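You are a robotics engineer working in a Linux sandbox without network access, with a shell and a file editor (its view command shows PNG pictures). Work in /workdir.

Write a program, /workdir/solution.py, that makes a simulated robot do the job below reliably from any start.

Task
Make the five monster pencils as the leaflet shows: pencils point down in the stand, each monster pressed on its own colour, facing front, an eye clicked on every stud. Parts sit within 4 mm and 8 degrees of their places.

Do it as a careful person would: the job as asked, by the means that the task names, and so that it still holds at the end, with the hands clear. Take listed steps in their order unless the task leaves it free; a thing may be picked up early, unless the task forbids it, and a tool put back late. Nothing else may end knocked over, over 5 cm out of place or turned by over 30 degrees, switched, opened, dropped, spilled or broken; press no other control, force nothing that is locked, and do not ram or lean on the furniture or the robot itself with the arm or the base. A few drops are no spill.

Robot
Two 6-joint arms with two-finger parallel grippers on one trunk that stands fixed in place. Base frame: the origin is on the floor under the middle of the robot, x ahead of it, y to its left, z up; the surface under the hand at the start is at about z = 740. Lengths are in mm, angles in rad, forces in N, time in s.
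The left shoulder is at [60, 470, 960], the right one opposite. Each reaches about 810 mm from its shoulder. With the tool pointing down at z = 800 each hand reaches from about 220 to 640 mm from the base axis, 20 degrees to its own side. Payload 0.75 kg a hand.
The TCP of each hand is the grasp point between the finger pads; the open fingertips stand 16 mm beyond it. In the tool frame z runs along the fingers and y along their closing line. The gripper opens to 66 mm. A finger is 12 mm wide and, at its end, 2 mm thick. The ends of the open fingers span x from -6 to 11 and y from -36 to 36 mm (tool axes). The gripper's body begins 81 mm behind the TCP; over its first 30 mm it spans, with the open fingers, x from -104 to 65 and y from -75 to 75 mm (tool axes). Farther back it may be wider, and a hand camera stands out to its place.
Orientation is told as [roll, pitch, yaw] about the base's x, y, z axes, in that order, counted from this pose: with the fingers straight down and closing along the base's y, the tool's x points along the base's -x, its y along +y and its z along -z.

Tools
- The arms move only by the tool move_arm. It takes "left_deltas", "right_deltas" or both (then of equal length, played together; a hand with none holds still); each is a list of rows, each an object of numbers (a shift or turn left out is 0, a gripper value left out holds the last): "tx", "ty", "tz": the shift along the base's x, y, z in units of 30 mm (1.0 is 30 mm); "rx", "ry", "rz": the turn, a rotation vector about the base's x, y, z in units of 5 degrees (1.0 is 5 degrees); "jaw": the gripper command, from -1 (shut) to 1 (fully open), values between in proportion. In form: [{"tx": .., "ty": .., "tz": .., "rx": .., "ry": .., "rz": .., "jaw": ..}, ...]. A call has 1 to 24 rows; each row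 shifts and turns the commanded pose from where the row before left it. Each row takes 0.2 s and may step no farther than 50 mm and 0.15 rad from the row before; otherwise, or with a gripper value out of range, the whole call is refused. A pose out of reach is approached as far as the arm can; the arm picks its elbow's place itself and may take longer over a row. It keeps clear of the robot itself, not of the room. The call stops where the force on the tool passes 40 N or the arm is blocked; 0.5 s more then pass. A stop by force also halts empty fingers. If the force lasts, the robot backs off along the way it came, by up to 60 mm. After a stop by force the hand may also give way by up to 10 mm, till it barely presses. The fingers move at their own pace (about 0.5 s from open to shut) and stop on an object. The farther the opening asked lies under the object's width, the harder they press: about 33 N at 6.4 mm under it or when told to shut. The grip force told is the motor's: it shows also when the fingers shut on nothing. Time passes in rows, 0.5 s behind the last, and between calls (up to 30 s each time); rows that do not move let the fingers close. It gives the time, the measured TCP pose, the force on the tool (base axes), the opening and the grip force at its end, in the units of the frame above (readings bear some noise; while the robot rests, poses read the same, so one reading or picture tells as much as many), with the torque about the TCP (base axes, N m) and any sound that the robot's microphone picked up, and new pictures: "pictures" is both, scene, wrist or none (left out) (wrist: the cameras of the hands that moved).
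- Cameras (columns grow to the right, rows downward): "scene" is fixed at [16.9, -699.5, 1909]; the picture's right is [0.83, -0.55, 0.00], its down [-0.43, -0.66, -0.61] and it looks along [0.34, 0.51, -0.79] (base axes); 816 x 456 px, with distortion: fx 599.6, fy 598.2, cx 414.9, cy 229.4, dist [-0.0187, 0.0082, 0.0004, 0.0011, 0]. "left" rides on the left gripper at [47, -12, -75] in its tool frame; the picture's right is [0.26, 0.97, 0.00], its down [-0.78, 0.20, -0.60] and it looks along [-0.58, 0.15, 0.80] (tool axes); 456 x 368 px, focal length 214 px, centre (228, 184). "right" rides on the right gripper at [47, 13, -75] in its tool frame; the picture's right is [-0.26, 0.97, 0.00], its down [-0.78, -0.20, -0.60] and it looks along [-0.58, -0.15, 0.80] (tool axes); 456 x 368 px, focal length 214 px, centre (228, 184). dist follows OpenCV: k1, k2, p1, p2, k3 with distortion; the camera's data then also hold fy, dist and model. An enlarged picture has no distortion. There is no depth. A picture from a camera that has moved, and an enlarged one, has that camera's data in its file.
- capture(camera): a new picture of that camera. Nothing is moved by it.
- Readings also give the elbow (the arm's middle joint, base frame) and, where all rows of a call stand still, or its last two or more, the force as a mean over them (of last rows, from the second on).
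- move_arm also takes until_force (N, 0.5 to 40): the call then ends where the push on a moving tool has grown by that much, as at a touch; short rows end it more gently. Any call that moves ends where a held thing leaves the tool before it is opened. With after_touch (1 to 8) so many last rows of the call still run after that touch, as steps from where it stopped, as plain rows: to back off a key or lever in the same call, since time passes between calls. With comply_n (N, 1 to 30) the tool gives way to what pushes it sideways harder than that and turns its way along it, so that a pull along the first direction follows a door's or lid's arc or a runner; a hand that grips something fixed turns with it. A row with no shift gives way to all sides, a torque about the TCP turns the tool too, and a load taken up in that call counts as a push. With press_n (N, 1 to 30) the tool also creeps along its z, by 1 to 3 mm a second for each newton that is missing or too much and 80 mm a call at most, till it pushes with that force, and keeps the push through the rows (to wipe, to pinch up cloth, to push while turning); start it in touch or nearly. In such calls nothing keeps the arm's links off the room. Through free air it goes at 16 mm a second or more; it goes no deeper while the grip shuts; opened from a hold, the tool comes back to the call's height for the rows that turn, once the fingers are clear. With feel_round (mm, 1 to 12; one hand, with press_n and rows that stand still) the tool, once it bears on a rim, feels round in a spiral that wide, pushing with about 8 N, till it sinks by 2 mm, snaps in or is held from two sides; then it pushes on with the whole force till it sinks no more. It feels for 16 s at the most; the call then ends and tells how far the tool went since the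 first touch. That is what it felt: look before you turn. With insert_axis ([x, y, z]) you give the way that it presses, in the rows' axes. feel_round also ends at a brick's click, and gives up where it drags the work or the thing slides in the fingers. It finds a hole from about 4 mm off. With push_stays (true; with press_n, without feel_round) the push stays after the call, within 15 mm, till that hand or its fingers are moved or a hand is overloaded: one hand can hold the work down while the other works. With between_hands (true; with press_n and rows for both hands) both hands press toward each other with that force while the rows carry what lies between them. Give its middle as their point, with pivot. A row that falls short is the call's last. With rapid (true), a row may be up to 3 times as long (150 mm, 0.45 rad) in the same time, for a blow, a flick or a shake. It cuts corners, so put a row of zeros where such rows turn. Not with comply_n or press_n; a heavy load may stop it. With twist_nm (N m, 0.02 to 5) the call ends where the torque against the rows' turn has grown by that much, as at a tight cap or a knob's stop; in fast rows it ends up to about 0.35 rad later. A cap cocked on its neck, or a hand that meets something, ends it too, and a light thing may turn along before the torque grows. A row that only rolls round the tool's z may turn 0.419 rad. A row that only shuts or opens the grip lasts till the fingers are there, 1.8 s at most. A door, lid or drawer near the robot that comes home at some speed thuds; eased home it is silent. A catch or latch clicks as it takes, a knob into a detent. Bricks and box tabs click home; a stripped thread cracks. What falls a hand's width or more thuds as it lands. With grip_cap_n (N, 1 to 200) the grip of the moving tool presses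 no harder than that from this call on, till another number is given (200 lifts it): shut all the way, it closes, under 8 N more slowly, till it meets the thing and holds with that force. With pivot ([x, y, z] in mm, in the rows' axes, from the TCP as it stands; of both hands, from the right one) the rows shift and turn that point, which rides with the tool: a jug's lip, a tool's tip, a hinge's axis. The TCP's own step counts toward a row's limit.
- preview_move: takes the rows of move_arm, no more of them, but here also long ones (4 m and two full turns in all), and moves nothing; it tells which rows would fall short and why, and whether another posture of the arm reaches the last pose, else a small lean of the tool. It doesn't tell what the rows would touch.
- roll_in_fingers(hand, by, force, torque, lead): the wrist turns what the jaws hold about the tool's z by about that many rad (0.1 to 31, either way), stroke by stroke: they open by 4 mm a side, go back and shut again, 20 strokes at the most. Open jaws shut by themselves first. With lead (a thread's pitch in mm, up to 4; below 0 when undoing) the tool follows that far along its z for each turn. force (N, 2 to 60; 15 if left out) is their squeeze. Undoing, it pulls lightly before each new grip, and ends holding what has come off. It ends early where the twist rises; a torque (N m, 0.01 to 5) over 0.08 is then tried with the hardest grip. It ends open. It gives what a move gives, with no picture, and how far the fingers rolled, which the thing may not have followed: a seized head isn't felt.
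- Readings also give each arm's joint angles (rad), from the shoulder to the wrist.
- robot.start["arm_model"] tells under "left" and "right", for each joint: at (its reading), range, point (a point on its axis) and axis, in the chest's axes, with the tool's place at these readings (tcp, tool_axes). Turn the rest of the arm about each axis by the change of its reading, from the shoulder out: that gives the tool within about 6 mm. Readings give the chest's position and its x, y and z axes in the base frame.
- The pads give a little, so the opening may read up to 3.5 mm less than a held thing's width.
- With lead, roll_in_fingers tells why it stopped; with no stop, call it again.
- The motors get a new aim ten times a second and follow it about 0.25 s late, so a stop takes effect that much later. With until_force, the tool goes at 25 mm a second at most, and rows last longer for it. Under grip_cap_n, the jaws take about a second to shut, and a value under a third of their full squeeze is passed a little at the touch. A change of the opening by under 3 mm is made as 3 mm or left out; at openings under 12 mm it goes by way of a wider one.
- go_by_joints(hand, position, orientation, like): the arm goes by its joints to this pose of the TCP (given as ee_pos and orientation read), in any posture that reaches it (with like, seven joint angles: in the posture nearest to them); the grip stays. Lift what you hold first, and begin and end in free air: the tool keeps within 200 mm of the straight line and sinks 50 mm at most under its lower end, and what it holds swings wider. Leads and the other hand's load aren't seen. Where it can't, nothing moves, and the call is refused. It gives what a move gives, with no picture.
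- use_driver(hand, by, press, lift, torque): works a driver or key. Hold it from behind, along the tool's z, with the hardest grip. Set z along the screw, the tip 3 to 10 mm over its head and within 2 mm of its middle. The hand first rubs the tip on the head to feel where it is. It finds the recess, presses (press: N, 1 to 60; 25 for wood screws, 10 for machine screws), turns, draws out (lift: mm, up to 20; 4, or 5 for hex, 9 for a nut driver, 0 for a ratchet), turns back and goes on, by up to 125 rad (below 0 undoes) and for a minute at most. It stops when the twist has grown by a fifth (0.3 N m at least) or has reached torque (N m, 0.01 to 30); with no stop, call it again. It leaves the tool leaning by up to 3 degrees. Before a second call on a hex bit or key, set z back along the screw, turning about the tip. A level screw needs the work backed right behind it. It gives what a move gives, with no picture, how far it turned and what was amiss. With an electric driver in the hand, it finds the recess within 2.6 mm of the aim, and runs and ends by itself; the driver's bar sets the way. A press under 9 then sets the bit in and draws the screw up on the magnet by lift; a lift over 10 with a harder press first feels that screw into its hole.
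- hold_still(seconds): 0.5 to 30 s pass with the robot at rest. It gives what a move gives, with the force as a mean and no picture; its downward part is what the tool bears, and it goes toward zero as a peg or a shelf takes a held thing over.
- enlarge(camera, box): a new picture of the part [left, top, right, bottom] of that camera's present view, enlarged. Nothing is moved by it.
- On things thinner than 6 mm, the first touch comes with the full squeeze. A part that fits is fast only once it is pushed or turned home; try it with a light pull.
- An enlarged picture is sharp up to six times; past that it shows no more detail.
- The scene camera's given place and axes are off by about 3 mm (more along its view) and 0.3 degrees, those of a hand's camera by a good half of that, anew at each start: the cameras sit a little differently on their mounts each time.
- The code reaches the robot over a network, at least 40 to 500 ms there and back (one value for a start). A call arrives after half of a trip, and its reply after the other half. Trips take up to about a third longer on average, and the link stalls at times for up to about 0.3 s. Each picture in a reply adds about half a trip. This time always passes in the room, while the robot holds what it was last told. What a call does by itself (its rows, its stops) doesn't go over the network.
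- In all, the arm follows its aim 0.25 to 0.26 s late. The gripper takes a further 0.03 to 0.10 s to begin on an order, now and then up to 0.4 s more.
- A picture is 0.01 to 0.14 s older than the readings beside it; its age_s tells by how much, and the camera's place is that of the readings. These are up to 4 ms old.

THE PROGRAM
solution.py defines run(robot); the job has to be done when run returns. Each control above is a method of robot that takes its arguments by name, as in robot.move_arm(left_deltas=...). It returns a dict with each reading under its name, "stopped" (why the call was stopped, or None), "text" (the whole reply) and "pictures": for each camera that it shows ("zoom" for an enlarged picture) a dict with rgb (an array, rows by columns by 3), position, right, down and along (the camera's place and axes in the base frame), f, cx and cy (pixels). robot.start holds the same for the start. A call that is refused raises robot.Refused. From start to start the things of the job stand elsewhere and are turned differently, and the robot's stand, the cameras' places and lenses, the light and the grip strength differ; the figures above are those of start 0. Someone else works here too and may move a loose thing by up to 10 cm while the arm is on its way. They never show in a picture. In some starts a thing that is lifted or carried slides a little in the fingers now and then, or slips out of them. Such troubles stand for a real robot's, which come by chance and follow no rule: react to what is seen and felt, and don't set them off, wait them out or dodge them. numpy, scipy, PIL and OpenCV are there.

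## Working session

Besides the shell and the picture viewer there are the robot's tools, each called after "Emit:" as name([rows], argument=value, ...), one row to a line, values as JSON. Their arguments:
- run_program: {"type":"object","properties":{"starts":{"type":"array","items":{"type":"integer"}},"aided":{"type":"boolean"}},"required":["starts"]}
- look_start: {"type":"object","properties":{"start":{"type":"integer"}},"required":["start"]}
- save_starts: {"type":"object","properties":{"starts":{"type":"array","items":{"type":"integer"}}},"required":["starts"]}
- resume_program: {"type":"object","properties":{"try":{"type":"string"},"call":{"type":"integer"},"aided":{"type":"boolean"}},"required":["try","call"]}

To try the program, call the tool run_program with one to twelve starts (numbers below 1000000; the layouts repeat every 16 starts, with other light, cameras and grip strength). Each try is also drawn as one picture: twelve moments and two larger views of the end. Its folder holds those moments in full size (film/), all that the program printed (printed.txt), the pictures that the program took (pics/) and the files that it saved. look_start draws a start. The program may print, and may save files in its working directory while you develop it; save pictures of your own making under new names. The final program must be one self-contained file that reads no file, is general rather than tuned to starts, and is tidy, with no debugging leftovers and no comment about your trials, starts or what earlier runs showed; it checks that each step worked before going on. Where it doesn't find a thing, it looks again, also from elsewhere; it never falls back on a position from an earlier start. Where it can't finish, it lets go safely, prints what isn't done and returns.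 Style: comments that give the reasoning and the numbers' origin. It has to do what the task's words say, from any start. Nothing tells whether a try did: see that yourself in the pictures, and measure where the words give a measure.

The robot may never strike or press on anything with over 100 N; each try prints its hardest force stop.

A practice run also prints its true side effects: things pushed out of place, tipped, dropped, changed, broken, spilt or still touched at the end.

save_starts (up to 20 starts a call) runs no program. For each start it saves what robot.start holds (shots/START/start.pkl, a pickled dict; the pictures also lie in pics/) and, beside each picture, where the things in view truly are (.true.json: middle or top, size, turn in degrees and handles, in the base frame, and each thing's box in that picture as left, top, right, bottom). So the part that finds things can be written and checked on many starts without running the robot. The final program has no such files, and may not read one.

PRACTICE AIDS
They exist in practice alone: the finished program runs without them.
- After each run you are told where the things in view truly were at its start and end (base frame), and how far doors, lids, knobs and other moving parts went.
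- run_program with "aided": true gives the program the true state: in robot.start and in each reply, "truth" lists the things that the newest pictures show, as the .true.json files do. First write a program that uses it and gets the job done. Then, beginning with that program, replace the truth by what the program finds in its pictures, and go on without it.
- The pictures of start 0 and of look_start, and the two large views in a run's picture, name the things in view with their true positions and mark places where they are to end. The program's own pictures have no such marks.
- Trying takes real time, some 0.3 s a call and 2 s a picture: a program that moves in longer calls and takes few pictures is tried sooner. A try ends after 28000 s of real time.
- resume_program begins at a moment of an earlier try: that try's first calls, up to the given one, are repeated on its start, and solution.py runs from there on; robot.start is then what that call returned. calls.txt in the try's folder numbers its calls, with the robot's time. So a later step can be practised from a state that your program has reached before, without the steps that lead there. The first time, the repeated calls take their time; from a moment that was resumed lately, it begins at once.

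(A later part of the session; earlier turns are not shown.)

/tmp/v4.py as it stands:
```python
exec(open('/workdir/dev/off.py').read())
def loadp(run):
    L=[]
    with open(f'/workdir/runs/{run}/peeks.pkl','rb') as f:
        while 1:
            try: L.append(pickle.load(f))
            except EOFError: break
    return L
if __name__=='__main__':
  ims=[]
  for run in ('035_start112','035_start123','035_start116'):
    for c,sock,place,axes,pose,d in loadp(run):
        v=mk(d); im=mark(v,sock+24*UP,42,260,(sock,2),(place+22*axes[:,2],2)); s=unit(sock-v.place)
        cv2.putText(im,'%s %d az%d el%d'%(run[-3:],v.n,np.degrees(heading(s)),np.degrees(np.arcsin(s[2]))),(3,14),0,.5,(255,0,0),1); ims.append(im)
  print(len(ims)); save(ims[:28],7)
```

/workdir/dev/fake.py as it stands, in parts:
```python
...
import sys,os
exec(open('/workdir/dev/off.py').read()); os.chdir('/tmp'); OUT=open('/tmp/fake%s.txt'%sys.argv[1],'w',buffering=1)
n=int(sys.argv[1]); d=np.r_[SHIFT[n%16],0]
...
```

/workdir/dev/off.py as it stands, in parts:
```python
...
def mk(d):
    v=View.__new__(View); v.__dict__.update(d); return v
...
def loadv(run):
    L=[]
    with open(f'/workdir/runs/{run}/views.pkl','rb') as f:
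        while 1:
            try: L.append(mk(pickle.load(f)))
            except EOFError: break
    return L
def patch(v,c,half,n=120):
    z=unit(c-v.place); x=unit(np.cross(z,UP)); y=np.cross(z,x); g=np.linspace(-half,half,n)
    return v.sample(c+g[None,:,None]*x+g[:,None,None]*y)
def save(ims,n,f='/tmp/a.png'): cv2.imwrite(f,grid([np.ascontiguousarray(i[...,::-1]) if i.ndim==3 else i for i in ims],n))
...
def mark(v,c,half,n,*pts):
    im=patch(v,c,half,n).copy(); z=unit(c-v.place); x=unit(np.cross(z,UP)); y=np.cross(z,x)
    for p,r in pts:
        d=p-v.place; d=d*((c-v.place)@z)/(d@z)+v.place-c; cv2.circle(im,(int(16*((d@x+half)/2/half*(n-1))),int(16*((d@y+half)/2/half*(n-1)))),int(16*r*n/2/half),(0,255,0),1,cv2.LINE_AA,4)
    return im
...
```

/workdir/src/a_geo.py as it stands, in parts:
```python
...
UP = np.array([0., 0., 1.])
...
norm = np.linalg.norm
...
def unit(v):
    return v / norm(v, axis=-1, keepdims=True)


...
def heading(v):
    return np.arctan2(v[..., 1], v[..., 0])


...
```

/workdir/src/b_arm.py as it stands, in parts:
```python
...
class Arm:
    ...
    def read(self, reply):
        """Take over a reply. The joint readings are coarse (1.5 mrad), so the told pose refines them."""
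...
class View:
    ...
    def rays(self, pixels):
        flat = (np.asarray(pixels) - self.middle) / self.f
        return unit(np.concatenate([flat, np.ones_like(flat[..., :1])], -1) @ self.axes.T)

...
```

```bash
cd /workdir && cat > /tmp/blk.py <<'EOF'
import re,sys,glob
for f in sorted(glob.glob('/workdir/runs/%s*/o.txt'%sys.argv[1])):
    L=open(f).read().split('\n'); on=False
    for i,l in enumerate(L):
        if l.startswith('== '): on='press_monster' in l; name=l.split()[2]
        if not on: continue
        c=lambda s: re.sub(r'\s+',' ',s.replace('array','').replace('[ ','[')).strip()
        if l.startswith('  grip '): g=c(l).split(' xz')[0]
        if l.startswith('   socket ['): print('      ',c(l))
        if 'socket is' in l: print('   ',c(l))
        if l.startswith('   hover'):
            h=c(l)
            if '[0. 0. -0.]' in h or '[0. 0. 0.]' in h or re.search(r'\] \[-?0\. -?0\. -?0\.\]',h): print(f[-9:-6],name,g[5:])
            hov=h
        if l.startswith('   BLOCKED') or 'CLICK' in l:
            j=i-1
            while not L[j].startswith('    down'): j-=1
            k=j
            while L[k-1].startswith('    down'): k-=1
            D=[[float(x) for x in re.findall(r'-?\d+\.?\d*',c(x))] for x in L[k:j+1]]
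            z=[d for d in D if d[2]<1.5]
            print('     ',l.split()[0],hov[6:100],'| at',z[0][:3] if z else None,'end',D[-1][:6])
EOF
python3 /tmp/blk.py 039_start14 | cut -c1-230
```

```text
144 green green monster left az 0.0 tilt 34.0 slant 0.0
       socket [6.7 -7.5 0. ] -0.35 frames [1.6 3.7 0.3] scores 1.0 0.71
       socket [9.9 -1.5 0. ] 0.15 frames [-0.9 2.5 0.8] scores 1.0 0.87
    socket is off by [0.2 0.6 0. ] tool [-0.2 0.6 0.1]
      CLICK [6.8 -2.6 0.4] [0. 0. 0.] ('T', ([-4.2, 1.3, -3.5]), -1, 2) ([528.0, 151.0, 842.0], -1.0, 3) | at [1.3, -1.8, 0.6] end [-0.5, 0.3, -9.5, 0.1, -0.2, 0.1]
144 purple purple monster left az -84.0 tilt 40.0 slant 0.0
       socket [5.1 -8.6 0. ] -1.42 frames [-0.4 2. -0.6] scores 1.0 0.94
       socket [9.9 -1.7 0. ] 1.02 frames [-1.9 1.5 -0.4] scores 1.0 0.93
    socket is off by [1.2 2.2 0. ] tool [1.6 1.4 -1.3]
      CLICK [2.2 -6.5 1.6] [0. 0. 0.] ('T', ([-4.1, -0.7, -2. ]), -3, 1) ([526.0, 83.0, 842.0], -31.0, 3) | at [-0.1, 0.5, -0.9] end [-3.1, 4.6, -20.5, 1.5, 0.4, 0.0]
144 orange orange monster right az 72.0 tilt 52.0 slant 0.0
       socket [ 0. -10. 0.] -0.82 frames [3.4 -1.5 -1.4] scores 1.0 0.92
       socket [-7.8 -6.2 0. ] 1.86 frames [-0.2 1.1 0.2] scores 0.69 0.92
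    socket is off by [-2.6 0.6 0. ] tool [0.1 2.7 -0.1]
      BLOCKED [5.6 -1. 1.9] [-0. 0. 0.] ('T', ([-3.4, 2.5, -0.8]), 1, 0) ([527.0, 18.0, 842.0], 60.0, 3) | at [-0.6, -0.0, 0.4] end [-0.4, 0.0, -0.9, 0.7, 0.8, 1.2]
      BLOCKED [6.9 -1.4 1.7] [-0.5 -1.5 0. ] ('T', ([-6.8, 3. , -0.9]), 2, 1) ([527.0, 18.0, 842.0], 60.0, 4 | at [0.0, 0.2, 0.2] end [0.1, 0.9, -0.7, 0.6, -0.7, -0.5]
      BLOCKED [6.7 -3.4 1.7] [0.5 1.5 -0. ] ('T', ([-6.8, 2.5, -1. ]), 3, 1) ([527.0, 18.0, 842.0], 60.0, 4) | at [0.2, 0.1, 0.9] end [1.2, 1.5, -0.9, 0.6, -0.7, -0.3]
      CLICK [7. -3.3 1.2] [-1.5 0.5 0. ] ('T', ([-6. , 2.8, -1.2]), 3, 2) ([527.0, 18.0, 842.0], 60.0, 4) | at [0.1, -0.2, 0.5] end [-0.9, -0.8, -11.8, -1.5, 1.0, 0.4]
144 blue blue monster right az 78.0 tilt 46.0 slant 0.0
       socket [ 0. -10. 0.] 0.44 frames [3.5 -1.2 -1.6] scores 1.0 0.92
       socket [-7.9 -6.1 0. ] -0.28 frames [0.7 -0. 0.4] scores 1.0 0.96
    socket is off by [0.6 -0.4 0. ] tool [0.2 -0.7 -0.2]
      BLOCKED [0.8 -2.8 2.1] [-0. 0. -0.] ('T', ([-3.6, 3.3, -1. ]), 2, 1) ([525.0, -48.0, 842.0], -49.0, 2) | at [-0.1, -0.1, 0.2] end [0.1, -0.2, -0.5, 0.6, -0.4, 0.2]
      BLOCKED [-0. -4.4 2.2] [-0.3 -1.6 0. ] ('T', ([-3.5, 2.6, -0.4]), 2, 1) ([524.0, -49.0, 842.0], -49.0, | at [-0.5, 0.7, 0.9] end [-0.1, 0.5, -0.9, 0.4, -0.3, 0.0]
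      BLOCKED [2.5 -3.7 1.9] [0.3 1.6 -0. ] ('T', ([-2.5, 3. , -1.2]), 3, 1) ([526.0, -48.0, 842.0], -47.0,  | at [0.0, -0.2, 0.4] end [0.2, 0.4, -0.6, 0.6, -0.5, -0.2]
      BLOCKED [1.1 -4.9 2.3] [-1.6 0.3 -0. ] ('T', ([-3.2, 2.6, -0.5]), 3, 1) ([525.0, -49.0, 842.0], -46.0, | at [0.0, 0.4, -0.4] end [-0.1, 0.6, -0.8, 0.3, -0.2, -0.5]
      CLICK [3.1 -4.7 2. ] [1.6 -0.3 0. ] ('T', ([-3.4, 2.8, -1. ]), 3, 1) ([526.0, -49.0, 842.0], -45.0,  | at [-0.4, -0.2, -1.2] end [0.4, 0.4, -9.0, -0.5, -0.7, -0.7]
144 red red monster right az 78.0 tilt 40.0 slant 0.0
       socket [-1.7 -9.9 0. ] 0.34 frames [1.4 -2. -1.3] scores 1.0 0.94
       socket [-8.8 -4.8 0. ] 0.18 frames [1.4 0. 0.2] scores 1.0 0.94
    socket is off by [-0. -0.3 0. ] tool [0.2 -0. -0.2]
      CLICK [4.2 -4.2 2.4] [-0. 0. -0.] ('T', ([-3.7, 2.9, -1. ]), 1, 1) ([526.0, -115.0, 842.0], -71.0, 4 | at [1.6, -0.5, -0.2] end [-1.7, -1.6, -15.3, -1.2, 0.7, 0.4]
148 green green monster left az -78.0 tilt 40.0 slant 0.0
       socket [8.7 -4.9 0. ] 1.09 frames [0. -0.7 0.2] scores 1.0 0.95
       socket [9.3 3.6 -0. ] 0.37 frames [1.9 -0.4 0.2] scores 1.0 0.96
    socket is off by [0.7 -0.8 0. ] tool [-0.7 0.5 0.6]
      CLICK [-4. 4.3 0.1] [0. 0. 0.] ('T', ([-0.1, 1.3, 2.2]), 1, 1) ([423.0, 304.0, 842.0], 20.0, 1) | at [-0.3, -0.0, -0.5] end [-0.1, 0.2, -9.5, -0.9, 0.3, 0.1]
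148 purple purple monster left az 0.0 tilt 34.0 slant 0.0
       socket [9.4 -3.4 0. ] 1.89 frames [-0.4 -0.3 0. ] scores 1.0 0.92
       socket [3.3 -9.4 0. ] 1.87 frames [-0.7 1. 0.4] scores 0.87 0.93
    socket is off by [1.4 -1.4 0. ] tool [-1.2 -1.4 0.8]
      CLICK [6.8 0.7 0.6] [0. 0. -0.] ('T', ([-1. , 0.5, 1.2]), 2, 4) ([427.0, 237.0, 842.0], 0.0, 3) | at [0.3, -0.6, 0.3] end [-0.7, 0.5, -10.9, 0.4, 0.1, 0.3]
148 orange orange monster left az 6.0 tilt 34.0 slant 0.0
       socket [10. 0.1 -0. ] 0.76 frames [-0.5 -0.6 1.8] scores 1.0 0.82
       socket [6.4 -7.7 0. ] 0.11 frames [0. 1.6 2. ] scores 1.0 0.92
    socket is off by [0.7 0.4 0. ] tool [-0.6 0.3 0.4]
      BLOCKED [-4.8 -5.8 0. ] [-0. 0. 0.] ('T', ([1.3, 0.9, 0.1]), -1, 4) ([422.0, 168.0, 842.0], 30.0, 3) | at [-0.2, 0.2, 1.0] end [1.4, -0.9, -2.0, -0.4, -1.1, 0.1]
      BLOCKED [-5.3 -7.1 0.4] [-1.6 -0.2 0. ] ('T', ([2.4, 1. , 0.7]), -1, 5) ([422.0, 168.0, 842.0], 30.0,  | at [-0.4, -0.7, 0.3] end [1.1, -0.9, -2.4, 0.7, -0.5, 0.4]
      BLOCKED [-5.3 -9.1 0.4] [1.6 0.2 -0. ] ('T', ([2.4, 1.1, 0.9]), -1, 5) ([422.0, 167.0, 842.0], 30.0, 4 | at [-0.1, 0.5, 0.7] end [1.4, -1.1, -2.4, -0.1, -1.1, -0.4]
      NO [-4.8 -9.6 -0.3] [-0.2 1.6 0. ] ('T', ([2.1, 1. , 0.3]), -1, 5) ([422.0, 167.0, 842.0], 30.0,  | at [-0.1, -0.3, -0.8] end [-0.4, 0.8, -10.8, 1.1, 0.1, 0.6]
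148 blue blue monster right az 78.0 tilt 52.0 slant 0.0
       socket [2. -9.8 0. ] 0.77 frames [-0.2 -0.9 2.2] scores 1.0 0.81
       socket [-6.4 -7.7 0. ] 2.47 frames [2.7 -1. -0.2] scores 1.0 0.88
    socket is off by [-2.1 -1.3 0. ] tool [1. 1.8 -1.3]
      BLOCKED [-2.4 11.1 0.6] [-0. 0. -0.] ('T', ([1.2, 3.5, 1.7]), -1, 1) ([423.0, 108.0, 842.0], 30.0, 4) | at [0.8, -1.4, -1.1] end [-1.4, 1.0, -1.9, 1.0, 0.2, 0.3]
      CLICK [-3.6 12. 0.2] [-0.3 -1.6 0. ] ('T', ([-0.7, 2.2, 1.3]), -1, 1) ([423.0, 108.0, 842.0], 30.0,  | at [-0.1, -0.6, -0.1] end [0.2, -1.3, -11.9, -0.2, -1.0, -0.5]
148 red red monster right az 84.0 tilt 46.0 slant 0.0
       socket [2. -9.8 0. ] 1.61 frames [3.6 -0.8 -0.2] scores 1.0 0.97
       socket [-6.4 -7.7 0. ] 1.77 frames [3.3 -1. -0.4] scores 1.0 0.95
    socket is off by [-0.6 -1.7 0. ] tool [1.2 0.4 -1.3]
      CLICK [3.4 6. 0.6] [-0. 0. -0.] ('T', ([1.5, 3.6, 1.7]), 3, 0) ([425.0, 41.0, 842.0], 30.0, 2) | at [-0.2, -0.3, 1.4] end [-0.2, 0.7, -10.3, 0.1, 0.4, 0.3]
```

```bash
cd /workdir && cat > /tmp/v10.py <<'EOF'
exec(open('/tmp/v4.py').read().split("if __name__")[0])
ims=[]
for run,cols in (('039_start144',('orange','blue')),('039_start148',('orange',)),('039_start155',('green','purple')),('039_start151',('purple',))):
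    for c,sock,place,axes,neck,foot,shaft,d in loadp(run):
        if c not in cols: continue
        v=mk(d); im=mark(v,foot[1]+6*UP,30,380,(foot[1],1),(shaft[1],3.7),(shaft[1],.3)); s=unit(sock-v.place)
        cv2.putText(im,'%s az%d el%d d%d'%(run[-3:],np.degrees(heading(s)),np.degrees(np.arcsin(s[2])),norm(sock-v.place)),(3,14),0,.5,(255,0,0),1); ims.append(im)
print(len(ims)); save(ims[:16],4)
EOF
python3 /tmp/v10.py;  python3 /tmp/blk.py 039_start15 | cut -c1-230 | grep -v "^      *socket is"
```

```text
14
151 green green monster left az 0.0 tilt 34.0 slant 0.0
       socket [10. 0.3 -0. ] 1.62 frames [0.7 -0.6 0. ] scores 1.0 0.96
       socket [6.6 -7.5 0. ] 1.34 frames [0.7 0.7 0.5] scores 1.0 0.94
    socket is off by [1.6 -0.4 0. ] tool [-1.3 -0.4 0.9]
      CLICK [-1.8 4.8 0.9] [-0. 0. 0.] ('T', ([-1.6, 3. , -1.7]), -6, 4) ([424.0, 154.0, 842.0], -3.0, 2) | at [0.4, 0.4, 0.1] end [0.0, 0.5, -10.3, 0.0, 0.9, -0.6]
151 purple purple monster right az 72.0 tilt 46.0 slant 0.0
151 purple purple monster right az 72.0 tilt 46.0 slant 0.0
       socket [-6.6 -7.6 0. ] 2.1 frames [0.6 -0.2 1.8] scores 0.87 0.87
       socket [1.5 -9.9 0. ] 3.64 frames [0.7 1.2 4. ] scores 0.91 0.86
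    socket is off by [0.7 -3.4 0. ] tool [2.1 -1.7 -2.1]
      BLOCKED [9.2 0.3 1. ] [-0. 0. -0.] ('T', ([-0.3, 5.5, -2.8]), 5, 5) ([428.0, 86.0, 842.0], 0.0, 3) | at [-0.3, 0.1, -2.7] end [1.7, 0.9, -4.1, 0.2, -1.0, -0.7]
      BLOCKED [11.1 1.3 0. ] [-0.5 -1.5 0. ] ('T', ([0.3, 2.5, -2.6]), 7, 4) ([428.0, 87.0, 842.0], -1.0, 4) | at [0.4, 0.7, 0.5] end [0.6, 1.7, -3.1, -0.2, -0.4, -0.1]
      BLOCKED [10.7 3.2 0.8] [0.5 1.5 -0. ] ('T', ([1.1, 2.2, -2.7]), 7, 4) ([428.0, 87.0, 842.0], -1.0, 4) | at [0.9, -0.7, 0.1] end [-0.2, 1.5, -3.9, 0.2, -0.5, -0.3]
      BLOCKED [10.9 4.7 0.3] [-1.5 0.5 -0. ] ('T', ([1.3, 2.4, -3. ]), 7, 5) ([428.0, 88.0, 842.0], 0.0, 4) | at [-0.1, 0.6, 1.0] end [0.4, -0.0, -3.0, -0.3, -0.6, -0.4]
151 purple purple monster right az 78.0 tilt 46.0 slant 0.0
       socket [-6.5 -7.6 0. ] -2.57 frames [-0.5 0.3 -4.2] scores 1.0 0.92
       socket [1.6 -9.9 0. ] -0.24 frames [-0.8 1.1 -2.2] scores 0.87 0.95
    socket is off by [2.7 0.8 0. ] tool [-0.9 -2.4 1. ]
      BLOCKED [10.8 4. 0.5] [-0. 0. -0.] ('T', ([-0.5, 1. , 1.7]), 2, 2) ([428.0, 88.0, 842.0], 0.0, 4) | at [0.4, 0.2, 1.4] end [0.8, 0.9, 0.9, 0.9, -0.2, -0.3]
      BLOCKED [11.1 4.6 0. ] [-0.3 -1.6 0. ] ('T', ([2.7, 1.7, 2. ]), 3, 2) ([428.0, 88.0, 842.0], 0.0, 5) | at [0.9, 0.6, 1.3] end [-0.7, 0.0, 1.4, 0.2, -0.9, -0.7]
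      BLOCKED [10.7 4.8 -0. ] [0.3 1.6 -0. ] ('T', ([2.1, 1.9, 1.9]), 4, 2) ([428.0, 88.0, 842.0], 1.0, 4) | at None end [0.8, -0.1, 1.8, 0.4, -0.8, -0.6]
      BLOCKED [11.3 4.5 0.5] [-1.6 0.3 -0. ] ('T', ([2.6, 2.7, 1.7]), 4, 2) ([428.0, 88.0, 842.0], 0.0, 5) | at [1.2, 1.7, 1.1] end [1.3, 0.2, 0.6, 0.1, -0.5, -0.6]
      CLICK [11.3 4.3 0.3] [1.6 -0.3 0. ] ('T', ([2.9, 2.5, 1. ]), 4, 2) ([428.0, 88.0, 842.0], 0.0, 5) | at [0.9, -0.3, -2.7] end [-0.6, -0.3, -10.2, -0.9, 0.2, -0.2]
151 orange orange monster right az 84.0 tilt 40.0 slant 0.0
       socket [-2.1 -9.8 0. ] 0.91 frames [0.2 -0.4 0.4] scores 1.0 0.93
       socket [6.3 -7.8 0. ] -0.16 frames [3. 3.1 0.6] scores 1.0 0.95
    socket is off by [-0.9 -0.6 0. ] tool [0.6 0.9 -0.5]
      BLOCKED [-4.1 4.6 1. ] [-0. 0. 0.] ('T', ([0.1, 4.1, -0.2]), 1, 1) ([422.0, 22.0, 842.0], -3.0, 3) | at [0.1, 0.5, 0.6] end [-0.6, 0.4, -0.7, 0.9, 0.0, 0.0]
      CLICK [-5.2 4.9 0.3] [-0.2 -1.6 0. ] ('T', ([-0.8, 3. , 0.4]), 2, 1) ([422.0, 22.0, 842.0], -3.0, 3) | at [-1.9, 1.2, 1.1] end [-0.2, -1.1, -10.4, -0.6, -0.5, -0.7]
151 blue blue monster right az 90.0 tilt 34.0 slant 0.0
       socket [-5.3 -8.5 0. ] -0.85 frames [0.4 -0.2 0.2] scores 1.0 0.96
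       socket [3. -9.5 0. ] -0.34 frames [3.9 1.3 0.9] scores 1.0 0.94
    socket is off by [0.6 0.6 0. ] tool [-0.5 -0.6 0.3]
      CLICK [9.9 -4.7 0.5] [-0. 0. -0.] ('T', ([0.7, 3. , -0.7]), -1, 1) ([428.0, -48.0, 842.0], -9.0, 4) | at [-0.8, -0.1, -0.9] end [-0.6, -0.2, -11.0, -0.2, -0.2, -0.3]
151 red red monster right az 90.0 tilt 34.0 slant 0.0
       socket [-2. -9.8 0. ] -0.64 frames [0. -1.2 0.2] scores 1.0 0.69
       socket [-8.7 -4.9 0. ] -0.21 frames [-0. -2.4 -0.6] scores 1.0 0.96
    socket is off by [-0.1 0.6 0. ] tool [-0.5 0.1 0.4]
      CLICK [7.6 2. 1.3] [-0. 0. 0.] ('T', ([1. , 1.7, 0.7]), 2, 1) ([427.0, -111.0, 842.0], -32.0, 2) | at [0.0, -0.2, 0.9] end [-0.3, 1.0, -11.2, 0.5, 0.3, 0.1]
155 green green monster left az 0.0 tilt 34.0 slant 0.0
       socket [7.7 -6.4 0. ] 1.44 frames [-0.5 0.2 1. ] scores 1.0 0.92
       socket [10. 0.1 -0. ] 0.99 frames [-1.1 -0.7 0.6] scores 1.0 0.95
    socket is off by [1. -0.9 0. ] tool [-0.8 -0.9 0.6]
      BLOCKED [5.8 -3.7 0.4] [-0. 0. -0.] ('T', ([3.4, -2.5, 4.4]), -1, 2) ([527.0, 251.0, 842.0], 0.0, 2) | at [0.3, 0.2, 0.8] end [1.4, -0.0, -0.8, -0.3, 0.5, -0.2]
      BLOCKED [7.8 -5.5 0.4] [-1.6 -0. 0. ] ('T', ([4.6, -3.4, 4.4]), -1, 2) ([528.0, 251.0, 842.0], -1.0, 4 | at [0.2, 0.7, -0.1] end [0.8, -0.8, -0.9, 0.4, -0.4, 0.4]
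      BLOCKED [9.7 -0.7 0.2] [1.6 0. -0. ] ('T', ([5.2, -2.8, 3.6]), 0, 2) ([529.0, 253.0, 842.0], 1.0, 4) | at [-0.2, 0.5, 0.3] end [0.9, 0.2, -0.3, -0.2, -1.0, -0.1]
      BLOCKED [10.3 -1.9 0.4] [-0. 1.6 -0. ] ('T', ([5.1, -2.9, 3.7]), -1, 2) ([529.0, 252.0, 842.0], 0.0, 4 | at [-0.3, -0.0, -0.1] end [1.0, 0.3, -0.9, -0.9, -0.3, -0.7]
      CLICK [10.2 -3.9 0.9] [0. -1.6 0. ] ('T', ([4.8, -2.8, 4.4]), 0, 2) ([529.0, 251.0, 842.0], 0.0, 4) | at [-0.7, -0.2, -0.6] end [-0.3, 0.2, -9.4, 0.6, -0.2, 0.4]
155 purple purple monster left az -84.0 tilt 34.0 slant 0.0
       socket [7.7 -6.3 0. ] 4.27 frames [-1.9 1.3 -0.6] scores 1.0 0.91
       socket [1.8 -9.8 0. ] 4.68 frames [-0.2 2.2 0.2] scores 0.98 0.95
    socket is off by [1.9 -4.2 0. ] tool [-3.6 1.5 2.4]
      BLOCKED [-1. -0.2 0.1] [0. 0. -0.] ('T', ([4.6, -1.3, 3.7]), 1, 3) ([524.0, 188.0, 842.0], -1.0, 1) | at [-0.5, 0.5, 0.2] end [1.1, -0.7, -0.3, -1.2, -0.3, -0.1]
      BLOCKED [-1.5 0.6 1. ] [-0.2 1.6 0. ] ('T', ([6.2, -5.3, 3.9]), 1, 3) ([524.0, 188.0, 842.0], -2.0, 1) | at [-0.2, 0.4, -0.5] end [1.8, -0.9, -1.8, -1.1, -0.8, 0.2]
      BLOCKED [-2.1 0.8 1.3] [0.2 -1.6 -0. ] ('T', ([6. , -5.1, 3.4]), 1, 3) ([524.0, 188.0, 842.0], -2.0, 1 | at [-0.0, 1.2, 0.5] end [-0.1, -0.5, -1.6, 0.1, -0.5, 0.5]
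      CLICK [-3.9 0.8 -0.6] [1.6 0.2 -0. ] ('T', ([5.8, -5.1, 4.1]), 1, 3) ([523.0, 188.0, 842.0], -2.0, 2 | at [-1.2, -0.1, 1.0] end [1.3, 0.2, -9.0, -0.4, -0.2, 0.3]
155 orange orange monster left az 6.0 tilt 40.0 slant 0.0
       socket [9.9 -1.7 0. ] 2.99 frames [-0.5 -0.2 1.2] scores 1.0 0.97
       socket [5.2 -8.6 0. ] 0.79 frames [2.2 1.7 1.3] scores 1.0 0.95
    socket is off by [2.9 0.7 0. ] tool [-2.3 0.4 1.9]
      CLICK [-3. 0.7 0.7] [-0. 0. -0.] ('T', ([2.3, -3. , 2.9]), -1, 2) ([523.0, 121.0, 842.0], 0.0, 1) | at [-0.9, 0.9, -2.3] end [0.8, -0.3, -10.4, 0.3, -0.7, -0.3]
155 blue blue monster left az -72.0 tilt 46.0 slant 0.0
       socket [9.5 -3.2 0. ] 1.94 frames [-2. 0.2 0.6] scores 1.0 0.95
       socket [1.9 -9.8 0. ] 2.18 frames [2.9 3. 1.4] scores 1.0 0.93
    socket is off by [1.3 -1.9 0. ] tool [-1.6 0.7 1.5]
      CLICK [-1.8 -0.5 0.2] [0. 0. -0.] ('T', ([4.5, -2.1, 3.2]), 0, 1) ([524.0, 55.0, 842.0], 0.0, 1) | at [0.1, -1.0, 1.0] end [0.3, -0.6, -9.1, -0.5, -0.1, -0.0]
155 red red monster right az 72.0 tilt 52.0 slant 0.0
       socket [-5.1 -8.6 0. ] -0.36 frames [-0.6 0. -0.8] scores 1.0 0.98
       socket [3.3 -9.4 0. ] -1.28 frames [3.5 1.1 -1.8] scores 1.0 0.95
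    socket is off by [-0.8 1. 0. ] tool [-0.4 1.1 0.5]
      CLICK [-3. 2.9 1. ] [-0. 0. -0.] ('T', ([3.1, -3.2, 5.1]), 1, 1) ([523.0, -10.0, 842.0], -10.0, 2) | at [-0.6, -0.3, 0.7] end [-1.0, -0.5, -10.3, 0.3, 0.3, -0.0]
```

View /tmp/a.png

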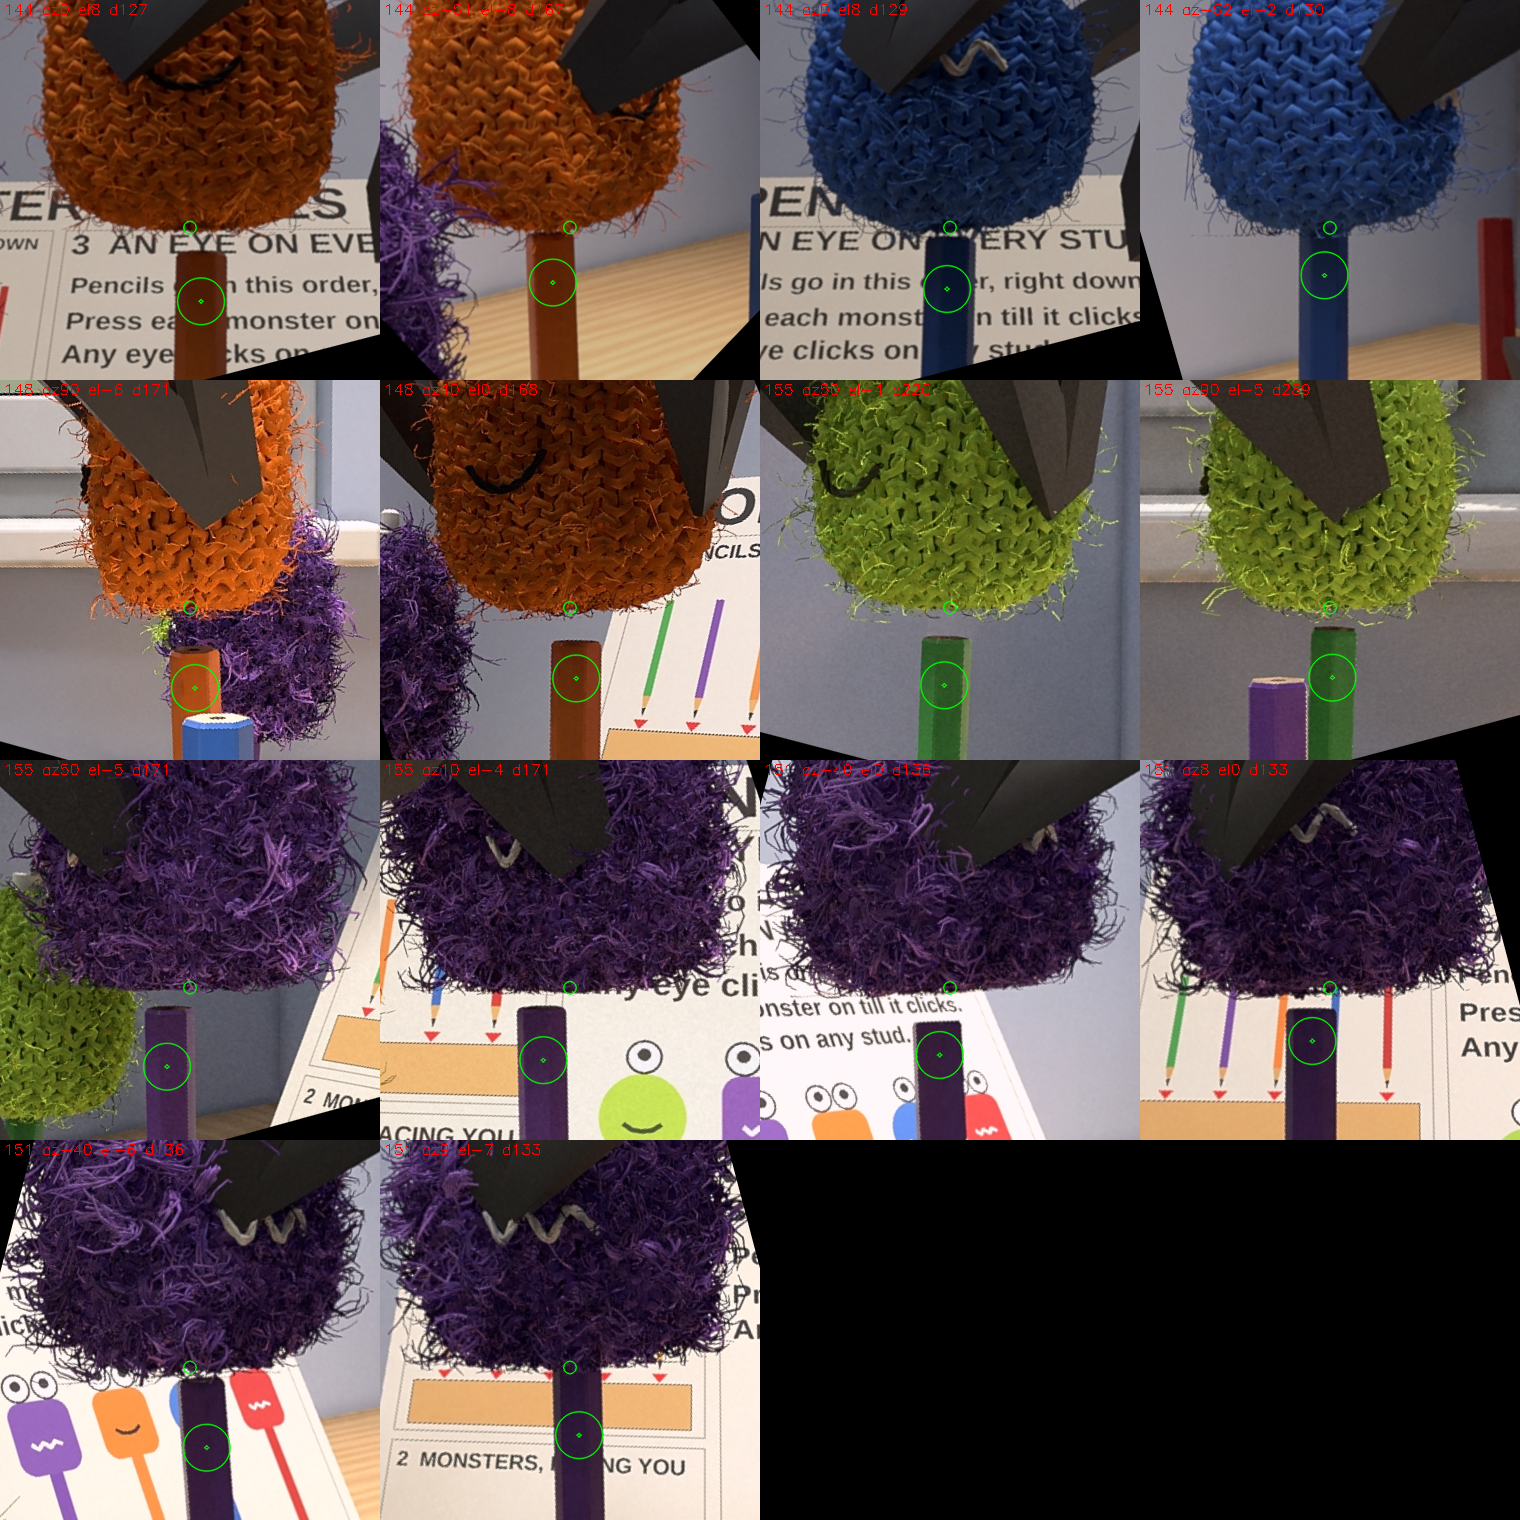

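```bash
cd /workdir && cat > /tmp/v11.py <<'EOF'
exec(open('/tmp/v4.py').read().split("if __name__")[0])
for run in ('039_start144','039_start148','039_start151','039_start155'):
    L=loadp(run)
    for a,b in zip(L[0::2],L[1::2]):
        print(run[-3:],a[0].ljust(7),'gap',round(a[1][2]-a[4][2]-7,1),round(b[1][2]-b[4][2]-7,1),'creep xy',(b[1]-a[1])[:2], 'az',[int(np.degrees(heading(x[1]-x[7]['place']))) for x in (a,b)],'d',[int(norm(x[1]-x[7]['place'])) for x in (a,b)])
EOF
python3 /tmp/v11.py; grep -B4 -A48 -m1 "socket is off by \[ 0.6 -0.4" runs/039_start144/o.txt | cut -c1-130 | grep -v "travel\|face"
```

```text
144 green   gap 11.3 15.6 creep xy [-0.1 -0.2] az [41, 81] d [172, 174]
144 purple  gap 13.0 16.4 creep xy [0.4 0.2] az [30, 80] d [135, 138]
144 orange  gap 4.4 2.3 creep xy [ 0.1 -0.1] az [0, -51] d [127, 167]
144 blue    gap 2.5 0.6 creep xy [-0.2  0.1] az [0, -52] d [129, 130]
144 red     gap 3.9 2.1 creep xy [-0.  -0.5] az [-9, -61] d [131, 167]
148 green   gap 6.1 5.1 creep xy [0.1 0.1] az [60, 110] d [219, 290]
148 purple  gap 6.9 5.6 creep xy [0.1 0.3] az [69, 19] d [171, 171]
148 orange  gap 5.9 4.2 creep xy [-0.3  0.1] az [90, 40] d [171, 168]
148 blue    gap 6.6 4.6 creep xy [-0.1  0.5] az [11, -39] d [135, 130]
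148 red     gap 4.2 2.2 creep xy [-0.3 -0. ] az [11, -39] d [135, 130]
151 green   gap 4.8 3.7 creep xy [-0.2  0.1] az [91, 41] d [170, 166]
151 purple  gap 3.6 1.4 creep xy [-0.3  0. ] az [-40, 8] d [136, 133]
151 purple  gap 6.3 4.2 creep xy [-0.4  0.3] az [-40, 9] d [136, 133]
151 orange  gap 12.5 16.8 creep xy [-0.1  0.4] az [-11, 39] d [134, 133]
151 blue    gap 14.0 16.2 creep xy [0.4 0.1] az [-31, 17] d [136, 136]
151 red     gap 12.1 14.3 creep xy [-0. -0.] az [-11, -60] d [136, 139]
155 green   gap 5.6 4.3 creep xy [-0.  -0.1] az [50, 90] d [220, 289]
155 purple  gap 5.7 4.7 creep xy [-0.2  0.2] az [50, 10] d [171, 171]
155 orange  gap 5.4 2.9 creep xy [0.4 0.5] az [80, 31] d [172, 171]
155 blue    gap 5.6 1.9 creep xy [-0.4  0.3] az [71, 10] d [135, 132]
155 red     gap 5.3 2.5 creep xy [-0.2  0.1] az [-30, 19] d [169, 167]
   foot 11.6 -0.34 0.15 35.8
   socket [-7.9 -6.1  0. ] -0.28 frames [ 0.7 -0.   0.4] scores 1.0 0.96
   socket is off by [ 0.6 -0.4  0. ] tool [ 0.2 -0.7 -0.2]
    down [ 0.7  0.3 20.6] [ 1.4 -1.8  0.1] lag -3.19 [2.3 2.  3.1]
    down [-0.3 -0.4 15.8] [ 1.1 -0.8 -0.3] lag -2.69 [-6.1 -3.7  0.2]
    down [-0.3 -0.1 11.9] [ 0.9 -1.   0.3] lag -2.33 [-2.3 -2.7  2.2]
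    down [-0.1  0.1 10.9] [ 1.  -1.   0.3] lag -1.58 [0.2 0.4 2.7]
    down [0.1 0.  8.8] [ 0.9 -0.8  0.1] lag -1.29 [2.7 1.4 2.5]
    down [-0.  -0.5  6.4] [ 0.8 -0.6 -0.1] lag -0.2 [3.  0.8 3.9]
    down [ 0.4 -0.3  3.4] [ 0.8 -0.4 -0.3] lag -0.59 [-2.8 -1.   2.1]
    down [-0.1 -0.1  1.7] [ 0.8  0.  -0.4] lag -0.36 [-1.6 -0.4  1.2]
    down [-0.1 -0.1  0.2] [ 0.7 -0.3  0. ] lag 0.21 [-1.4 -1.5  2. ]
    down [-0.1  0.6  0.1] [ 0.9 -0.4  0.2] lag 1.25 [-2.6 -1.4  4.9]
    down [ 0.8  0.5 -0.2] [ 0.9 -0.5 -0.1] lag 2.49 [-0.7 -0.2  5.6]
    down [-0.  -0.4 -0.4] [ 0.6  0.1 -0.3] lag 3.68 [-7.7 -5.3  5.9]
    down [ 0.1 -0.2 -0.5] [ 0.6 -0.4  0.2] lag 4.84 [-4.2 -2.9  7.5]
   BLOCKED
    draw [ 0.5 -0.6  0. ] 0.59 [ 0.   0.3 -0.4] [ 8.6  4.9 -1.3]
    draw [ 1.2 -1.4  0. ] 1.27 [-0.2  0.1 -0.5] [ 4.4  2.7 -5. ]
    draw [-0.3 -1.3  0. ] 7.7 [ 0.   0.2 -0.6] [ 8.6  5.  -2.3]
    draw [-0.5  0.9  0. ] 15.51 [ 0.8 -0.4 -0.6] [12.9  6.6 -0.9]
   look [ 0 60  0] 32.14 0.59 [53.4] -2.0
   look [6 0 0] 18.8 0.64 [32.7] 0.56
   twice [522.  -49.4 928.7] d [-0.8 -1.7  0.1] miss 0.07 scores 0.53 0.68
   hover [-0.  -4.4  2.2] [-0.3 -1.6  0. ] ('T', array([-3.5,  2.6, -0.4]), 2, 1) ([524.0, -49.0, 842.0], -49.0, 3)
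   imprint [0.6 0.6] 0.75 0.75
    down [-1.4  0.1 15. ] [ 0.6 -1.2  0.5] lag -3.96 [4.4 3.5 1.9]
    down [ 1.4  0.2 15. ] [ 0.8 -1.5 -0.3] lag -1.26 [3.7 0.1 3.1]
    down [-0.1 -0.7 10.6] [ 0.6 -0.8 -0.6] lag 0.52 [1.8 0.9 4.3]
    down [ 0.1 -0.2  8.1] [ 0.6 -0.7 -0.7] lag 0.2 [1.7 0.4 2.8]
    down [-0.4  0.1  4.5] [ 0.3 -0.8 -0.2] lag -0.22 [ 0.1 -0.9  3.2]
    down [-0.5  0.7  0.9] [ 0.4 -0.4 -0.4] lag -0.85 [1.8 1.1 3.9]
    down [-1.   0.7  0.2] [ 0.3 -0.3 -0.3] lag 0.15 [-8.3 -4.5  1.6]
    down [-1.1  1.3  0. ] [ 0.5 -0.2 -0.3] lag 1.06 [-5.1 -3.3  3. ]
    down [ 0.2  0.4 -0.3] [ 0.3 -0.3 -0.5] lag 2.15 [-5.2 -3.3  4.7]
    down [ 1.6  0.3 -0.4] [ 0.3 -0.7 -0.6] lag 3.28 [-0.9 -1.   6.5]
    down [ 1.1 -0.1 -0.8] [ 0.1 -0.7 -0.4] lag 4.56 [-6.3 -3.9  7.5]
    down [ 0.7  0.6 -0.8] [ 0.5 -0.5 -0.1] lag 5.34 [-4.3 -3.2  9.2]
    down [-0.1  0.5 -0.9] [ 0.4 -0.3  0. ] lag 6.55 [-7.3 -5.1  9.9]
   BLOCKED
    draw [ 0.2 -1.1  0. ] 2.05 [-0.1  0.5 -0.3] [-4.3 -2.4 -4.7]
    draw [ 0.8 -0.8  0. ] 3.04 [0. 0. 0.] [ 3.4  2.5 -3.2]
    draw [ 0.7 -0.3  0. ] 5.36 [ 0.2  0.2 -0.3] [ 5.1  2.5 -3.1]
    draw [ 0.6 -0.7  0. ] 9.25 [ 0.3  0.1 -0.4] [ 0.8 -0.1 -5.1]
    draw [-0.1  0.3  0. ] 19.11 [ 0.8 -0.6 -0.4] [ 8.6  6.  -1.7]
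   look [ 0 60  0] 30.58 0.59 [53.4] -2.0
   look [6 0 0] 17.81 0.64 [32.7] 0.73
```

```bash
cd /workdir && f() { sed -n "/$2/,\$p" runs/039_start$1/o.txt | grep "   monster\|TROUBLE\|^== \|face \|above\|   eye \|stand \|found\|left \[\|has eye\|>>" | grep -v travel | sed "s/array//g; s/  */ /g; s/('T', (/T/g; s/\[ /[/g" | cut -c1-190 | head -$3; }; f 144 'press_eye purple' 14; echo; f 148 'press_eye green' 22; echo; f 151 'check_finished green' 22; echo; f 155 'turn_front orange monster time 30' 22
```

```text
== press_eye purple monster time 2342.2
 face right [377.2 -139. 755.2] 0.79
 eye [377.6 -141.8 755.2] -16.22 scores 0.18 0.0 9.97 ([375.0, -199.0, 758.0], 40.0, 0)
TROUBLE the eye is not where it was 1171
 stand [522. 21. 801.5] 0.14
TROUBLE the stand is not to be seen 1203
 stand [522. 21. 801.5] 0.13
TROUBLE the stand is not to be seen 1233
== press_eye purple monster time 2518.1
 face right [377.2 -139. 755.2] 1.04
 eye [371.1 -137.3 755.2] 28.92 scores 0.14 0.0 3.52 ([375.0, -199.0, 758.0], 40.0, 0)
TROUBLE the eye is not where it was 1235
 stand [522. 21. 801.5] 0.13
TROUBLE the stand is not to be seen 1267

== press_eye green monster time 2114.9
 face right [337.2 -18. 760.2] 0.74
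 eye [335.8 -19.5 760.2] -17.65 scores 1.2 0.8 9.21 ([331.0, -21.0, 758.0], -17.0, 0)
 >> 1058 heard: snap
 left [-5.3 -1.6 -2.5] 0.18 T[6.1, 2. , 1.7]), -1, 4) ([426.0, 312.0, 929.0], 7.0, 4) ([426.0, 314.0, 961.0], 1.0, 4)
== turn_front green monster time 2220.1
 face left [426.8 314.4 953.5] 0.34
 above 0.25
TROUBLE the green monster is not where it was 1068
== turn_front green monster time 2228.1
 face left [426.8 314.4 953.5] 0.56
 face left [427.7 315.6 931.5] 0.5
TROUBLE the green monster is not on its pencil 1074
 stand [428. 173. 806.5] 0.3
 found green monster [443. 305. 798.5] 0.46
== press_monster green monster time 2315.3
 face left [443. 305. 799.5] 1.73
 above 0.0
TROUBLE the green monster is not where it was 1107
 stand [428. 173. 806.5] 0.29
 found green monster [479. 326. 798.5] 0.67
== press_monster green monster time 2409.6

== check_finished green monster time 3652.7
 face left [437.3 163.5 950.5] 0.55
 above 0.23
TROUBLE the green monster is not where it was 1898
== check_finished green monster time 3674.0
 face left [437.3 163.5 950.5] 0.44
 face left [433.9 160.9 928.5] 0.65
 monster [433.5 161.3 929.7] 12.1 pair -1.82 scores 0.59 0.14 0.75 miss 0.73 lean [0.1 4.2] ([434.0, 157.0, 929.0], 6.0, 4)
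TROUBLE the green monster is not as it should be 1903
 stand [426. 23. 803.5] 0.29
== check_finished green monster time 3757.9
 face left [435.9 160.9 950.5] 0.64
 face left [435.5 140.1 928.5] 1.95
TROUBLE the green monster is not on its pencil 1941
== check_finished green monster time 3795.8
 face left [435.5 140.1 950.5] 0.59
 face left [434.3 159.9 928.5] 1.3
 monster [434.5 153.2 927.2] -18.46 pair -1.82 scores 0.48 0.12 0.59 miss 4.32 lean [-0.7 -5.5] ([434.0, 157.0, 929.0], 6.0, 4)
TROUBLE the green monster is not as it should be 1947
 stand [426. 23. 803.5] 0.29
== check_finished green monster time 3882.0
 face left [434.3 159.9 950.5] 1.09

== turn_front orange monster time 3037.8
 face left [520.1 122.1 955.5] 0.67
 face left [513.3 110.6 933.5] 0.26
TROUBLE the orange monster is not on its pencil 1527
== turn_front orange monster time 3058.0
 face left [513.3 110.6 955.5] 0.55
 face left [513.2 112.3 933.5] 0.84
 monster [512.3 117.8 941. ] 11.81 pair 0.14 scores 0.62 0.14 0.69 miss 3.55 lean [0.2 1.2] ([514.0, 116.0, 929.0], -1.0, 4)
TROUBLE the orange monster is not as it should be 1533
 stand [528. 119. 808.5] 0.37
 found orange monster [701. 62. 800.5] 0.35
== turn_front orange monster time 3149.9
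 face left [511.2 112.3 955.5] 0.89
 face left [514.7 112. 933.5] 1.69
 monster [512.2 117.4 938.9] 14.9 pair -1.86 scores 0.43 0.2 0.68 miss 3.24 lean [-0.1 3. ] ([514.0, 116.0, 929.0], -1.0, 4)
TROUBLE the orange monster is not as it should be 1569
== turn_front orange monster time 3184.7
 face left [514.7 112. 955.5] 0.81
 above 0.24
TROUBLE the orange monster is not where it was 1572
 stand [528. 119. 808.5] 0.34
 found orange monster [677. 62. 800.5] 0.33
```

```bash
cd /workdir && cat > /tmp/v12.py <<'EOF'
exec(open('/workdir/dev/off.py').read())
ims=[]
for run,c0,n in (('039_start144',1165,2),('039_start148',1060,6),('039_start151',1890,8),('039_start155',1518,8)):
    V=[v for v in loadv(run) if v.call>=c0][:n]
    for v in V:
        c=v.place+v.rays(np.array(v.rgb.shape[1::-1])/2)*135
        im=patch(v,c,55,300).copy(); s=unit(c-v.place)
        cv2.putText(im,'%s n%d c%d az%d el%d'%(run[-3:],v.n,v.call,np.degrees(heading(s)),np.degrees(np.arcsin(s[2]))),(3,14),0,.5,(255,0,0),1); ims.append(im)
print(len(ims)); save(ims,6)
EOF
python3 /tmp/v12.py
```

```text
24
```

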